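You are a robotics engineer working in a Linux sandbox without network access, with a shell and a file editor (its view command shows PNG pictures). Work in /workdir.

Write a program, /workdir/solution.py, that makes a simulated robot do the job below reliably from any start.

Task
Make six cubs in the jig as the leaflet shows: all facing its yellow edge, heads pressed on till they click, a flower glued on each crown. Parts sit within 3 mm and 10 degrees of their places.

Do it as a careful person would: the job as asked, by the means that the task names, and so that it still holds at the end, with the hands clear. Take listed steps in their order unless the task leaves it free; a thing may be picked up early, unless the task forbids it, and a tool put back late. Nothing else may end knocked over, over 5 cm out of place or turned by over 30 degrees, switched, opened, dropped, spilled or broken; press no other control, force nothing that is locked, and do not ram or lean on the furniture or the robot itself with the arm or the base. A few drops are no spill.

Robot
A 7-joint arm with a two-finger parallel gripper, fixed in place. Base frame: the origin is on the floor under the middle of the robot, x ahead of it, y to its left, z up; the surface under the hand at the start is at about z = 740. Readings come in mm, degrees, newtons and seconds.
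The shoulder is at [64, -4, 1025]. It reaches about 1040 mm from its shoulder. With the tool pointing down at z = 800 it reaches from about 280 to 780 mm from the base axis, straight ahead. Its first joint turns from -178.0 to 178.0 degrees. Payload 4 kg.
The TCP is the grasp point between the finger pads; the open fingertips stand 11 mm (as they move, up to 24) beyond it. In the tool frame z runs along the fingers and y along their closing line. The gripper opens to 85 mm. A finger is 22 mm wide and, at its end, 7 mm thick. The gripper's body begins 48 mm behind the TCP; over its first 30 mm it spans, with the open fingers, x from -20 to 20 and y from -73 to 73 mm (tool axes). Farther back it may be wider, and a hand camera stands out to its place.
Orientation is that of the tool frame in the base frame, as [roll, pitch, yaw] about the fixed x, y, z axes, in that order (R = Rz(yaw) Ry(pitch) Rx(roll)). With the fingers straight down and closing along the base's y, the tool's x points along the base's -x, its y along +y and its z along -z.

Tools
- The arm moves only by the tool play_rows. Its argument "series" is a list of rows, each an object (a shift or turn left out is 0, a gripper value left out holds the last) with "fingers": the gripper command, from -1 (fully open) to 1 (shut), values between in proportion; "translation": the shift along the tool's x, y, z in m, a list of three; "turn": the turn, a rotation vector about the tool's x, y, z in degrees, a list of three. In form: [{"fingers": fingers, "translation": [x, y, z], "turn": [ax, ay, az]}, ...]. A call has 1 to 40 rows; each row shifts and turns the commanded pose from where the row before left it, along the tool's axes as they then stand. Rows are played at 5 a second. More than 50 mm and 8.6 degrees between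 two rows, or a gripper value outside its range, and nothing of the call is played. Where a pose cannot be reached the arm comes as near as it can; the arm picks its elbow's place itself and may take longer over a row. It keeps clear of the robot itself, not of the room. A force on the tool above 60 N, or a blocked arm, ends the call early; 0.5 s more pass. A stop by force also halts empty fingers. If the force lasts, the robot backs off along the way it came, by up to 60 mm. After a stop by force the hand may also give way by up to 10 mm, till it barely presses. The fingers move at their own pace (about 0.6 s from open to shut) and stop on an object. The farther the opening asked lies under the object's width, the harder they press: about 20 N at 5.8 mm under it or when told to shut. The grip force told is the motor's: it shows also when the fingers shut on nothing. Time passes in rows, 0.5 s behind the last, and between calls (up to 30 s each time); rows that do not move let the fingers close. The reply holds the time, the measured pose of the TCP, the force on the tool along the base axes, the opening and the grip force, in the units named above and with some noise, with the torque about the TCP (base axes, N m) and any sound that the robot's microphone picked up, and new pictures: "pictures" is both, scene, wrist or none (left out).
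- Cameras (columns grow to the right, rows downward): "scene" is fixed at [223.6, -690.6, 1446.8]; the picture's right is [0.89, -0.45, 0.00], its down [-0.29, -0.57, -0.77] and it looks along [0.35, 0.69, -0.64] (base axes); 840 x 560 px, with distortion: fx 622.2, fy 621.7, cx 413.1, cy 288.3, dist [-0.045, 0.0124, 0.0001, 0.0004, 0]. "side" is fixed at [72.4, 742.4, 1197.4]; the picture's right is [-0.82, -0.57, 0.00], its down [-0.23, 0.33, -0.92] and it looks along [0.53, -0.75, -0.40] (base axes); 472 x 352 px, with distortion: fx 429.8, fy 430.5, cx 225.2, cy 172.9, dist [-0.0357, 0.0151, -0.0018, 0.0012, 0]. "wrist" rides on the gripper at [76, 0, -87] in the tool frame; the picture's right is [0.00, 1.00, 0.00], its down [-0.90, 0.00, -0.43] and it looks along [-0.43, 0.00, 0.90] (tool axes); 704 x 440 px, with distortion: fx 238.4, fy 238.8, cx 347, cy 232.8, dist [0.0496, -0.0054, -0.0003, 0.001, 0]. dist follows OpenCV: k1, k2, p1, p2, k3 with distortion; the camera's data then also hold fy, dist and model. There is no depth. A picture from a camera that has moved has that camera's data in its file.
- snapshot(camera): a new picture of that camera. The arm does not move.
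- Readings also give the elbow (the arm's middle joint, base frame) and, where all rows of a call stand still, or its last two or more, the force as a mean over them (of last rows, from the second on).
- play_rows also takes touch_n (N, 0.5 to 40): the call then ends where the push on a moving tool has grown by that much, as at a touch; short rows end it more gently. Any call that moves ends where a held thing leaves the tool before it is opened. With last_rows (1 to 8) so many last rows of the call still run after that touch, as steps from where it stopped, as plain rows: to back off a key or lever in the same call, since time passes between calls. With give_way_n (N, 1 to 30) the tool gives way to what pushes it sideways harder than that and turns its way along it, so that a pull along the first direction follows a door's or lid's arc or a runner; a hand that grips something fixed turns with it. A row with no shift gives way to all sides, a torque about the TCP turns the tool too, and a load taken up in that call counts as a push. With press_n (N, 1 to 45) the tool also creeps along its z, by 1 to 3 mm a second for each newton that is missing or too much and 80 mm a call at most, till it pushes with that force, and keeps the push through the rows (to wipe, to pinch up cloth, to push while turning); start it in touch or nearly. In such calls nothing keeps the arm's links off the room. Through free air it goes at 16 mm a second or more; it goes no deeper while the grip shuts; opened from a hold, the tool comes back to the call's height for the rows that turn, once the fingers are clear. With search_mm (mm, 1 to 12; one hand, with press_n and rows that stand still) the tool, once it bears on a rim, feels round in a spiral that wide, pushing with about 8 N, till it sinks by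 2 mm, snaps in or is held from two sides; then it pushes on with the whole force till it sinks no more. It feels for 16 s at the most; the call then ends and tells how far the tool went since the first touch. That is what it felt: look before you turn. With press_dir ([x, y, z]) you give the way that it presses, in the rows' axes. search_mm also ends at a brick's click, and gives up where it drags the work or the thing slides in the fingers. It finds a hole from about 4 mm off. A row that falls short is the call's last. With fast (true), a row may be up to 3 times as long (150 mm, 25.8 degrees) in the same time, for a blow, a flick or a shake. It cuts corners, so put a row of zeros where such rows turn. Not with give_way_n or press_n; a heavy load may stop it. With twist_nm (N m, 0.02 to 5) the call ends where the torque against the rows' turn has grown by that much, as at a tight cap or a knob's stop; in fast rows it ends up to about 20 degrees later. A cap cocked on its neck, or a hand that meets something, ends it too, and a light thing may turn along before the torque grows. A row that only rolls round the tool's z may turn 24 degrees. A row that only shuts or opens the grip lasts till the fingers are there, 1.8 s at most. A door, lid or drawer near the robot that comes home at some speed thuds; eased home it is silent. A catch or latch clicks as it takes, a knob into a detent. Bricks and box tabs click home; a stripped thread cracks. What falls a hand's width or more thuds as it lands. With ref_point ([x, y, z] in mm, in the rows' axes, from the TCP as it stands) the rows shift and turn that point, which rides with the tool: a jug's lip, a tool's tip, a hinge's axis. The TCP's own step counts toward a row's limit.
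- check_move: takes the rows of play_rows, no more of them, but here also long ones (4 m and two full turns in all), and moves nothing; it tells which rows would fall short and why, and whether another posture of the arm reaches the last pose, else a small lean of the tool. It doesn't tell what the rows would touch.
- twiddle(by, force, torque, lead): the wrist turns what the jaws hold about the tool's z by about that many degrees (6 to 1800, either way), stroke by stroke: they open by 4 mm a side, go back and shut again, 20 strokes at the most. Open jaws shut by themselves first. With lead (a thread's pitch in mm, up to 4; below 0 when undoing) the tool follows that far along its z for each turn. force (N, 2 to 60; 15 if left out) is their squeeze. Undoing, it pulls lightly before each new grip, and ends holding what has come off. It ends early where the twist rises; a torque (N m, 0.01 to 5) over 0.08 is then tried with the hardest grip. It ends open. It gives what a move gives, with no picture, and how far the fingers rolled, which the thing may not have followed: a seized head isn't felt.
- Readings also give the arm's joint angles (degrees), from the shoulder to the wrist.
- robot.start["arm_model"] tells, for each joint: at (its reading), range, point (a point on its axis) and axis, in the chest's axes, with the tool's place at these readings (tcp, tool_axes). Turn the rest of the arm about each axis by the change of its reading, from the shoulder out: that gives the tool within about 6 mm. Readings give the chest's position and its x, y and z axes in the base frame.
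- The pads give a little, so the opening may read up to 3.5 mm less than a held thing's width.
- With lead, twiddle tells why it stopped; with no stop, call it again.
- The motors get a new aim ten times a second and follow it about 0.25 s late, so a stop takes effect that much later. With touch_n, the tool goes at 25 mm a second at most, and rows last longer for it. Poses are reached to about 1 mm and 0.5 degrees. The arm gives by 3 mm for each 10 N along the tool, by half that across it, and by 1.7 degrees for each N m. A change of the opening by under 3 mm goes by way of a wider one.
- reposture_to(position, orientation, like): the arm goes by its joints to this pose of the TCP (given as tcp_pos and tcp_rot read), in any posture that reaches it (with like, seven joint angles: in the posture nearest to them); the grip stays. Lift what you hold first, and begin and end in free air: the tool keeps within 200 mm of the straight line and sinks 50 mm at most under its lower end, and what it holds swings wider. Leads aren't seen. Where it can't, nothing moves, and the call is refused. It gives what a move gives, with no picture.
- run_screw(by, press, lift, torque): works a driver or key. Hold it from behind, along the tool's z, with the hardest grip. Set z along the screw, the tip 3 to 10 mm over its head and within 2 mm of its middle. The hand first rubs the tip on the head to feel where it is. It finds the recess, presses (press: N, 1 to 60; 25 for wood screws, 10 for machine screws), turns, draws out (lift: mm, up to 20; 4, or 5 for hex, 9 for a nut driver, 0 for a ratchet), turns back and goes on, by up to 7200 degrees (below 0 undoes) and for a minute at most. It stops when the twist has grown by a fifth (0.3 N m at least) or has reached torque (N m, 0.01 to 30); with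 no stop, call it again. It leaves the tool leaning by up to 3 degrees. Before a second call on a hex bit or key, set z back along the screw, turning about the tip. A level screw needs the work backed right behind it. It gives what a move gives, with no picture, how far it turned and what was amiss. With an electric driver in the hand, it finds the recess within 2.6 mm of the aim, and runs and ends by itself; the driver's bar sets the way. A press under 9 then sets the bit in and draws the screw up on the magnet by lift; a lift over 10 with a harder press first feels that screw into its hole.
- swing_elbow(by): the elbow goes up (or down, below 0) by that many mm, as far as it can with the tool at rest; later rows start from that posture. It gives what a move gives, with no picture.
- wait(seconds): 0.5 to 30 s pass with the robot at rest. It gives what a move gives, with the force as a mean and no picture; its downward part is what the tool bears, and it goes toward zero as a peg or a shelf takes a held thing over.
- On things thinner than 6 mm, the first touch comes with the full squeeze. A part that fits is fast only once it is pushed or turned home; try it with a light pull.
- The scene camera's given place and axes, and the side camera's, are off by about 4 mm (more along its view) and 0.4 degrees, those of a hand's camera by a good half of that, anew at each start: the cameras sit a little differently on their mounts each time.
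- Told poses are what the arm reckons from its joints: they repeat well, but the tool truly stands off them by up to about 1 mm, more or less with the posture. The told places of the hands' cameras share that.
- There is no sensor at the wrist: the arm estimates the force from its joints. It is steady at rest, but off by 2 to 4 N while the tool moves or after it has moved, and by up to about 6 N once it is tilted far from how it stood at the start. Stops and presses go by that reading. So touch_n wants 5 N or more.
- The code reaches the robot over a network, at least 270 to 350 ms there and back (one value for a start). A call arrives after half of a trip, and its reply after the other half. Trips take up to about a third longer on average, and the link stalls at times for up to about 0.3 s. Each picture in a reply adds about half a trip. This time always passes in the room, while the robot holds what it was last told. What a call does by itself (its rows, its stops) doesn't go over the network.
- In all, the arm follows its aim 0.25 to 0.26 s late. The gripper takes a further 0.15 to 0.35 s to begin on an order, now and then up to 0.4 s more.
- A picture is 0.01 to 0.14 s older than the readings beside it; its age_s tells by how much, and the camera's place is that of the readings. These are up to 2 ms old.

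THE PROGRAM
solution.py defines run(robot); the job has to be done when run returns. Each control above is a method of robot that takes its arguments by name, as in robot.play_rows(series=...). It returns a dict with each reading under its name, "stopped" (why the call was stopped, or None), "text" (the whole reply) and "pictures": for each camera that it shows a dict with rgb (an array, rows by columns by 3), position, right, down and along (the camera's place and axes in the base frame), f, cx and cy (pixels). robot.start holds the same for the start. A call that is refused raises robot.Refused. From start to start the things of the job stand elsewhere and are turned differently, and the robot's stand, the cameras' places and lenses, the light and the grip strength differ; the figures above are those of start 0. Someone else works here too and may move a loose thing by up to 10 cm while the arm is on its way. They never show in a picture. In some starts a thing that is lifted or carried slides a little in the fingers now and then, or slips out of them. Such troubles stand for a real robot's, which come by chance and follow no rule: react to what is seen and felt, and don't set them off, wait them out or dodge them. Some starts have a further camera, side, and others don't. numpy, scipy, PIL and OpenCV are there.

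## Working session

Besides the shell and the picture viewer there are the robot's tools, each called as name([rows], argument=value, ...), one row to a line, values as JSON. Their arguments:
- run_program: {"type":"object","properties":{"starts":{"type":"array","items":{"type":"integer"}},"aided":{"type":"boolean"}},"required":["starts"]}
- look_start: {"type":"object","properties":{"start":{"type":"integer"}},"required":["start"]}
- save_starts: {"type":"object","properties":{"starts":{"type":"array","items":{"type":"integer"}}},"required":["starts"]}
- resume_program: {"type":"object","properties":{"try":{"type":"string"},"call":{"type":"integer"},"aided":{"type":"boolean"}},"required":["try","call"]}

Start 0 reads:
time_s: 0.0
tcp_pos: [341.4, 308.5, 1004.1]
tcp_rot: [180.0, 0.0, -180.0]
wrist_force: [0.0, 0.0, 0.0]
wrist_torque: [0.0, 0.0, 0.0]
width: 85.2
gripper_force: 0.0
joint angles: [45.6, 17.2, -2.5, 93.9, 0.8, 68.8, 131.8]
elbow: [151.0, 84.8, 1426.9]
chest position: [0.2, -0.0, 1024.7]
chest axes: [[1.0, -0.0002, 0.0], [0.0002, 1.0, 0.0], [0.0, 0.0, 1.0]]
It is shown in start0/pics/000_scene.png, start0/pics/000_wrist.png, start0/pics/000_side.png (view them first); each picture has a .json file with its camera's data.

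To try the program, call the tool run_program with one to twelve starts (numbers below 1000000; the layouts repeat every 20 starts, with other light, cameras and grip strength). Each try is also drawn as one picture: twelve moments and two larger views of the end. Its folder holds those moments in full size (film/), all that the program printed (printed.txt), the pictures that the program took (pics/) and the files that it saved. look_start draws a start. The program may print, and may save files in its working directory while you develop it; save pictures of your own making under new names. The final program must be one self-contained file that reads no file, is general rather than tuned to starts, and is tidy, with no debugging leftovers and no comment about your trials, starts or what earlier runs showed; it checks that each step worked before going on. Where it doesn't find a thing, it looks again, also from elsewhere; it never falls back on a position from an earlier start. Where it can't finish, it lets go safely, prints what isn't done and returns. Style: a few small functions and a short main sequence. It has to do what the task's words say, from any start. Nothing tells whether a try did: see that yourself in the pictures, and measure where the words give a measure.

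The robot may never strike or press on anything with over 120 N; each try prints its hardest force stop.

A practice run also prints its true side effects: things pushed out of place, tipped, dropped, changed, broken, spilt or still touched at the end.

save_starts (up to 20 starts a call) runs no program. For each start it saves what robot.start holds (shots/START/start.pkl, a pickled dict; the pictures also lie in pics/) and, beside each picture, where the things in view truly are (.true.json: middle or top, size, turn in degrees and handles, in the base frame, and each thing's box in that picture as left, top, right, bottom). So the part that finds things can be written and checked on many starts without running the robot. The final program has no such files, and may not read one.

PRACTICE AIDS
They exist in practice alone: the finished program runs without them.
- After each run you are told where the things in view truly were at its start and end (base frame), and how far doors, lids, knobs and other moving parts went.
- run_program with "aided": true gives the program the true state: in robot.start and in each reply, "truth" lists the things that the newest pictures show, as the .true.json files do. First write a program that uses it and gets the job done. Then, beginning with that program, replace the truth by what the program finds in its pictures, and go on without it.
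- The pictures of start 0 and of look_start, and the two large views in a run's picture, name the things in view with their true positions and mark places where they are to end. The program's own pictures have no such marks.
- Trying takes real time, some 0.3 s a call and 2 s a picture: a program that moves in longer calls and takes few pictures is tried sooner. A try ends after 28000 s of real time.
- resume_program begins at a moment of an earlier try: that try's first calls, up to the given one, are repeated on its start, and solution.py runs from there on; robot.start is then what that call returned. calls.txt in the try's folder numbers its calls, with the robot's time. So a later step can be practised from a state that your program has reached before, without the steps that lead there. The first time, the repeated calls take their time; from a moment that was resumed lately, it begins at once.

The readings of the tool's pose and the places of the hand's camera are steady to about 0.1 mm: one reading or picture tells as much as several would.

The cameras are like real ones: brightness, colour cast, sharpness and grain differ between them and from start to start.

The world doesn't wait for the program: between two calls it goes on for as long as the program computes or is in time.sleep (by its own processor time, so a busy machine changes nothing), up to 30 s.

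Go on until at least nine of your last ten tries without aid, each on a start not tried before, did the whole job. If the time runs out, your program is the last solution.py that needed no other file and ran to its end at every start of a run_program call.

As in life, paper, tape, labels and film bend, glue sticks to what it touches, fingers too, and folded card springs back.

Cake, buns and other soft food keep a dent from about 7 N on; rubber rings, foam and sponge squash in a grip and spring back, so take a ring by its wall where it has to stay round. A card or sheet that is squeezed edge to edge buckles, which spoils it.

```bash
cd /workdir; ls -laR . | head -50; cat start0/pics/*.json; nproc; free -g; python3 -V
```

```text
.:
total 16
drwxr-xr-x  4 agent agent 4096 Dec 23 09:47 .
drwxr-xr-x 22 root  root  4096 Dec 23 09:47 ..
drwxr-xr-x  2 agent agent 4096 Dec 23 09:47 pics
drwxr-xr-x  3 agent agent 4096 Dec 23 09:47 start0

./pics:
total 8
drwxr-xr-x 2 agent agent 4096 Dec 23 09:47 .
drwxr-xr-x 4 agent agent 4096 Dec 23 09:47 ..

./start0:
total 12
drwxr-xr-x 3 agent agent 4096 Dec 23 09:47 .
drwxr-xr-x 4 agent agent 4096 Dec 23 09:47 ..
drwxr-xr-x 2 agent agent 4096 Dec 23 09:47 pics

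./start0/pics:
total 1288
drwxr-xr-x 2 agent agent   4096 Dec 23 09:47 .
drwxr-xr-x 3 agent agent   4096 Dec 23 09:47 ..
-rw-r--r-- 1 agent agent    273 Jan  1  1970 000_scene.json
-rw-r--r-- 1 agent agent 646117 Jan  1  1970 000_scene.png
-rw-r--r-- 1 agent agent    275 Jan  1  1970 000_side.json
-rw-r--r-- 1 agent agent 265231 Jan  1  1970 000_side.png
-rw-r--r-- 1 agent agent    271 Jan  1  1970 000_wrist.json
-rw-r--r-- 1 agent agent 384529 Jan  1  1970 000_wrist.png
{"position": [223.6, -690.6, 1446.8], "right": [0.8932, -0.4496, 0.0], "down": [-0.2872, -0.5705, -0.7695], "along": [0.346, 0.6873, -0.6387], "f": 622.2, "cx": 413.1, "cy": 288.3, "fy": 621.7, "dist": [-0.045, 0.0124, 0.0001, 0.0004, 0], "model": "radial", "age_s": 0.024}{"position": [72.4, 742.4, 1197.4], "right": [-0.8193, -0.5733, 0.0], "down": [-0.2295, 0.3279, -0.9164], "along": [0.5254, -0.7508, -0.4002], "f": 429.8, "cx": 225.2, "cy": 172.9, "fy": 430.5, "dist": [-0.0357, 0.0151, -0.0018, 0.0012, 0], "model": "radial", "age_s": 0.021}{"position": [266.1, 308.6, 1091.0], "right": [-0.0002, 1.0, 0.0005], "down": [0.9022, 0.0001, 0.4314], "along": [0.4314, 0.0005, -0.9022], "f": 238.4, "cx": 347.0, "cy": 232.8, "fy": 238.8, "dist": [0.0496, -0.0054, -0.0003, 0.001, 0], "model": "radial", "age_s": 0.028}2
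               total        used        free      shared  buff/cache   available
Mem:               3           0           3           0           0           3
Swap:              0           0           0
Python 3.13.15
```

View /workdir/start0/pics/000_scene.png

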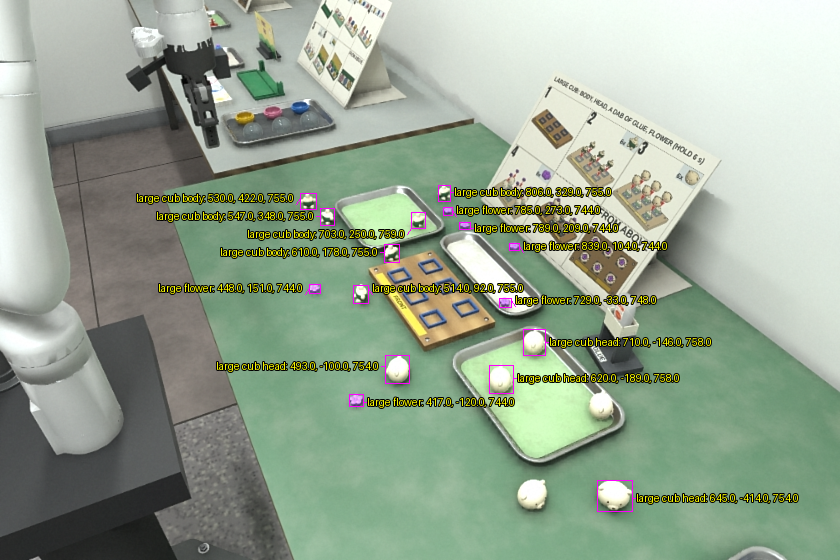

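View /workdir/start0/pics/000_wrist.png

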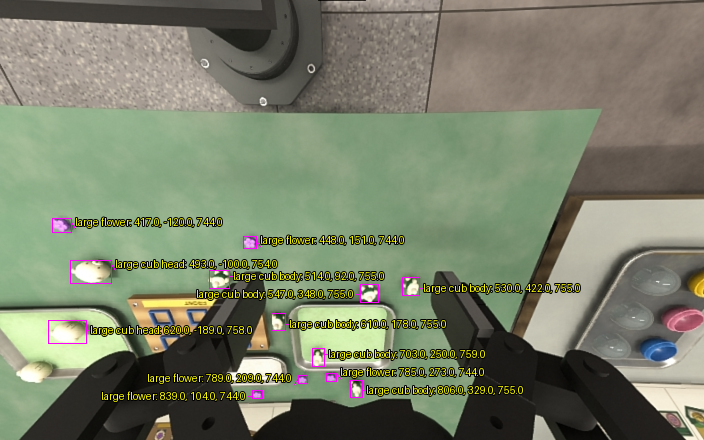

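View /workdir/start0/pics/000_side.png

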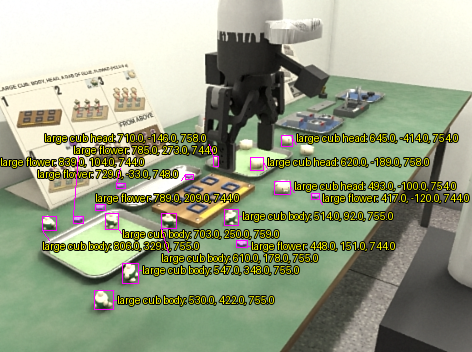

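save_starts(starts=[0,1,2,3,4,5,6,7,8,9,10,11,12,13,14,15,16,17,18,19])

```text
shots/0: start.pkl, pics/000_scene.true.json, pics/000_wrist.true.json, pics/000_side.true.json
shots/1: start.pkl, pics/000_scene.true.json, pics/000_wrist.true.json, pics/000_side.true.json
shots/2: start.pkl, pics/000_scene.true.json, pics/000_wrist.true.json, pics/000_side.true.json
shots/3: start.pkl, pics/000_scene.true.json, pics/000_wrist.true.json, pics/000_side.true.json
shots/4: start.pkl, pics/000_scene.true.json, pics/000_wrist.true.json, pics/000_side.true.json
shots/5: start.pkl, pics/000_scene.true.json, pics/000_wrist.true.json, pics/000_side.true.json
shots/6: start.pkl, pics/000_scene.true.json, pics/000_wrist.true.json, pics/000_side.true.json
shots/7: start.pkl, pics/000_scene.true.json, pics/000_wrist.true.json, pics/000_side.true.json
shots/8: start.pkl, pics/000_scene.true.json, pics/000_wrist.true.json, pics/000_side.true.json
shots/9: start.pkl, pics/000_scene.true.json, pics/000_wrist.true.json, pics/000_side.true.json
shots/10: start.pkl, pics/000_scene.true.json, pics/000_wrist.true.json, pics/000_side.true.json
shots/11: start.pkl, pics/000_scene.true.json, pics/000_wrist.true.json, pics/000_side.true.json
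shots/12: start.pkl, pics/000_scene.true.json, pics/000_wrist.true.json, pics/000_side.true.json
shots/13: start.pkl, pics/000_scene.true.json, pics/000_wrist.true.json, pics/000_side.true.json
shots/14: start.pkl, pics/000_scene.true.json, pics/000_wrist.true.json, pics/000_side.true.json
shots/15: start.pkl, pics/000_scene.true.json, pics/000_wrist.true.json, pics/000_side.true.json
shots/16: start.pkl, pics/000_scene.true.json, pics/000_wrist.true.json, pics/000_side.true.json
shots/17: start.pkl, pics/000_scene.true.json, pics/000_wrist.true.json, pics/000_side.true.json
shots/18: start.pkl, pics/000_scene.true.json, pics/000_wrist.true.json, pics/000_side.true.json
shots/19: start.pkl, pics/000_scene.true.json, pics/000_wrist.true.json, pics/000_side.true.json
```

```bash
cd /workdir; ls -la shots/0 shots/0/pics; cat shots/0/pics/000_scene.true.json; echo; python3 -c "
import pickle
s=pickle.load(open('shots/0/start.pkl','rb'))
for k,v in s.items():
    if k=='pictures':
        for c,p in v.items(): print(c,{a:(b if a!='rgb' else b.shape) for a,b in p.items()})
    else: print(k,v)
"; pip list 2>/dev/null
```

```text
shots/0:
total 2788
drwxr-xr-x  3 agent agent    4096 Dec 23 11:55 .
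drwxr-xr-x 22 agent agent    4096 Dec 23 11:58 ..
drwxr-xr-x  2 agent agent    4096 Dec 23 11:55 pics
-rw-r--r--  1 agent agent 2842287 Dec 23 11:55 start.pkl

shots/0/pics:
total 1280
drwxr-xr-x 2 agent agent   4096 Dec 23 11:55 .
drwxr-xr-x 3 agent agent   4096 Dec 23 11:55 ..
-rw-r--r-- 1 agent agent    273 Jan  1  1970 000_scene.json
-rw-r--r-- 1 agent agent 647289 Jan  1  1970 000_scene.png
-rw-r--r-- 1 agent agent   2779 Jan  1  1970 000_scene.true.json
-rw-r--r-- 1 agent agent    275 Jan  1  1970 000_side.json
-rw-r--r-- 1 agent agent 248490 Jan  1  1970 000_side.png
-rw-r--r-- 1 agent agent   2773 Jan  1  1970 000_side.true.json
-rw-r--r-- 1 agent agent    271 Jan  1  1970 000_wrist.json
-rw-r--r-- 1 agent agent 375991 Jan  1  1970 000_wrist.png
-rw-r--r-- 1 agent agent   2687 Jan  1  1970 000_wrist.true.json
{"time_s": 0.0, "things": [{"name": "large cub body", "centre": [703.0, 250.0, 759.0], "size": [33.0, 25.0, 30.0], "yaw": -179.0, "tilt": 0, "foot_top_z": [744.0, 774.0], "box": [411, 212, 425, 228]}, {"name": "large flower", "centre": [729.0, -33.0, 748.0], "size": [21.0, 20.0, 8.0], "yaw": 48.0, "tilt": 0, "foot_top_z": [744.0, 752.0], "box": [499, 298, 511, 307]}, {"name": "large cub body", "centre": [806.0, 329.0, 755.0], "size": [33.0, 25.0, 30.0], "yaw": 12.0, "tilt": 0, "foot_top_z": [740.0, 770.0], "box": [438, 185, 450, 201]}, {"name": "large flower", "centre": [789.0, 209.0, 744.0], "size": [21.0, 20.0, 8.0], "yaw": -137.0, "tilt": 0, "foot_top_z": [740.0, 748.0], "box": [459, 222, 470, 229]}, {"name": "large cub body", "centre": [547.0, 348.0, 755.0], "size": [33.0, 25.0, 30.0], "yaw": -67.0, "tilt": 0, "foot_top_z": [740.0, 770.0], "box": [320, 208, 334, 225]}, {"name": "large flower", "centre": [839.0, 104.0, 744.0], "size": [21.0, 20.0, 8.0], "yaw":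 167.0, "tilt": 0, "foot_top_z": [740.0, 748.0], "box": [509, 243, 519, 250]}, {"name": "large cub body", "centre": [530.0, 422.0, 755.0], "size": [33.0, 25.0, 30.0], "yaw": -16.0, "tilt": 0, "foot_top_z": [740.0, 770.0], "box": [300, 193, 316, 209]}, {"name": "large flower", "centre": [448.0, 151.0, 744.0], "size": [21.0, 20.0, 8.0], "yaw": -120.0, "tilt": 0, "foot_top_z": [740.0, 748.0], "box": [309, 284, 320, 293]}, {"name": "large cub body", "centre": [610.0, 178.0, 755.0], "size": [33.0, 25.0, 30.0], "yaw": 19.0, "tilt": 0, "foot_top_z": [740.0, 770.0], "box": [384, 244, 399, 262]}, {"name": "large flower", "centre": [785.0, 273.0, 744.0], "size": [21.0, 20.0, 8.0], "yaw": 130.0, "tilt": 0, "foot_top_z": [740.0, 748.0], "box": [443, 207, 452, 215]}, {"name": "large cub body", "centre": [514.0, 92.0, 755.0], "size": [33.0, 25.0, 30.0], "yaw": -94.0, "tilt": 0, "foot_top_z": [740.0, 770.0], "box": [353, 285, 368, 303]}, {"name": "large flower", "centre": [417.0, -120.0, 744.0], "size": [21.0, 20.0, 8.0], "yaw": 51.0, "tilt": 0, "foot_top_z": [740.0, 748.0], "box": [349, 394, 363, 406]}, {"name": "large cub head", "centre": [493.0, -100.0, 754.0], "size": [41.0, 35.0, 29.0], "yaw": -122.0, "tilt": 0, "foot_top_z": [740.0, 769.0], "box": [385, 355, 409, 383]}, {"name": "large cub head", "centre": [645.0, -414.0, 754.0], "size": [41.0, 35.0, 29.0], "yaw": -38.0, "tilt": 0, "foot_top_z": [740.0, 769.0], "box": [597, 480, 632, 511]}, {"name": "large cub head", "centre": [710.0, -146.0, 758.0], "size": [41.0, 35.0, 29.0], "yaw": 49.0, "tilt": 0, "foot_top_z": [744.0, 773.0], "box": [523, 329, 545, 355]}, {"name": "large cub head", "centre": [620.0, -189.0, 758.0], "size": [41.0, 35.0, 29.0], "yaw": 56.0, "tilt": 0, "foot_top_z": [744.0, 773.0], "box": [489, 365, 513, 393]}]}
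stopped None
text time_s: 0.0
tcp_pos: [341.4, 308.5, 1004.1]
tcp_rot: [180.0, 0.0, -180.0]
wrist_force: [0.0, 0.0, 0.0]
wrist_torque: [0.0, 0.0, 0.0]
width: 85.2
gripper_force: 0.0
joint angles: [45.6, 17.2, -2.5, 93.9, 0.8, 68.8, 131.8]
elbow: [151.0, 84.8, 1426.9]
chest position: [0.2, -0.0, 1024.7]
chest axes: [[1.0, -0.0002, 0.0], [0.0002, 1.0, 0.0], [0.0, 0.0, 1.0]]
time_s 0.0
tcp_pos [341.4, 308.5, 1004.1]
tcp_rot [180.0, 0.0, -180.0]
wrist_force [0.0, 0.0, 0.0]
wrist_torque [0.0, 0.0, 0.0]
width 85.2
gripper_force 0.0
joint angles [45.6, 17.2, -2.5, 93.9, 0.8, 68.8, 131.8]
elbow [151.0, 84.8, 1426.9]
chest position [0.2, -0.0, 1024.7]
chest axes [[1.0, -0.0002, 0.0], [0.0002, 1.0, 0.0], [0.0, 0.0, 1.0]]
scene {'position': array([ 223.6, -690.6, 1446.8]), 'right': array([ 0.8932, -0.4496,  0.    ]), 'down': array([-0.2872, -0.5705, -0.7695]), 'along': array([ 0.346 ,  0.6873, -0.6387]), 'f': 622.2, 'cx': 413.1, 'cy': 288.3, 'fy': 621.7, 'dist': array([-0.045 ,  0.0124,  0.0001,  0.0004,  0.    ]), 'model': 'radial', 'age_s': 0.024, 'rgb': (560, 840, 3)}
wrist {'position': array([ 266.1,  308.6, 1091. ]), 'right': array([-2.e-04,  1.e+00,  5.e-04]), 'down': array([9.022e-01, 1.000e-04, 4.314e-01]), 'along': array([ 4.314e-01,  5.000e-04, -9.022e-01]), 'f': 238.4, 'cx': 347.0, 'cy': 232.8, 'fy': 238.8, 'dist': array([ 0.0496, -0.0054, -0.0003,  0.001 ,  0.    ]), 'model': 'radial', 'age_s': 0.028, 'rgb': (440, 704, 3)}
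side {'position': array([  72.4,  742.4, 1197.4]), 'right': array([-0.8193, -0.5733,  0.    ]), 'down': array([-0.2295,  0.3279, -0.9164]), 'along': array([ 0.5254, -0.7508, -0.4002]), 'f': 429.8, 'cx': 225.2, 'cy': 172.9, 'fy': 430.5, 'dist': array([-0.0357,  0.0151, -0.0018,  0.0012,  0.    ]), 'model': 'radial', 'age_s': 0.021, 'rgb': (352, 472, 3)}
arm_model {'at': [45.6, 17.22, -2.5, 93.92, 0.79, 68.83, 131.75], 'range': [[-175.0, 175.0], [-126.0, 126.0], [-175.0, 175.0], [2.0, 145.0], [-175.0, 175.0], [-117.0, 117.0], [-175.0, 175.0]], 'point': [[60.0, 0.0, -128.4], [63.8, -3.8, 0.0], [112.0, 36.3, 201.0], [150.8, 85.0, 402.0], [275.5, 234.4, 327.0], [341.1, 308.2, 288.8], [341.1, 308.5, 121.3]], 'axis': [[0.0, 0.0, 1.0], [-0.7144, 0.6997, 0.0], [-0.2071, -0.2115, -0.9552], [-0.7429, 0.6693, 0.0129], [-0.6209, -0.6961, 0.3604], [-0.7463, 0.6657, 0.0], [-0.0005, -0.0006, 1.0]], 'slides': [False, False, False, False, False, False, False], 'tcp': [341.2, 308.5, -20.7], 'tool_axes': [[-1.0, -0.0003, -0.0005], [-0.0003, 1.0, 0.0006], [0.0005, 0.0006, -1.0]]}
```

```bash
cd /workdir; mkdir -p dev; python3 -c "
import cv2,numpy as np
print(cv2.__version__, np.__version__)
im=cv2.imread('shots/0/pics/000_scene.png')
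cv2.imwrite('dev/a.png',cv2.resize(im[60:320,470:730],None,fx=4,fy=4,interpolation=cv2.INTER_CUBIC))
cv2.imwrite('dev/b.png',cv2.resize(im[170:530,290:680],None,fx=3,fy=3,interpolation=cv2.INTER_CUBIC))
ims=[cv2.imread(f'shots/{i}/pics/000_scene.png') for i in range(20)]
for k in range(5):
    cv2.imwrite(f'dev/m{k}.png',np.vstack([np.hstack(ims[4*k:4*k+2]),np.hstack(ims[4*k+2:4*k+4])]))
"; python3 -c "import scipy; print(scipy.__version__)"; python3 -c "import torch" ; python3 -c "import sklearn"; python3 -c "import matplotlib"; which gcc g++ cc
```

```text
4.12.0 2.3.5
1.16.1Traceback (most recent call last):
  File "<string>", line 1, in <module>
    import torch
ModuleNotFoundError: No module named 'torch'
Traceback (most recent call last):
  File "<string>", line 1, in <module>
    import sklearn
ModuleNotFoundError: No module named 'sklearn'
Traceback (most recent call last):
  File "<string>", line 1, in <module>
    import matplotlib
ModuleNotFoundError: No module named 'matplotlib'
which: no gcc in (/usr/local/sbin:/usr/local/bin:/usr/sbin:/usr/bin:/sbin:/bin)
which: no g++ in (/usr/local/sbin:/usr/local/bin:/usr/sbin:/usr/bin:/sbin:/bin)
which: no cc in (/usr/local/sbin:/usr/local/bin:/usr/sbin:/usr/bin:/sbin:/bin)
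```

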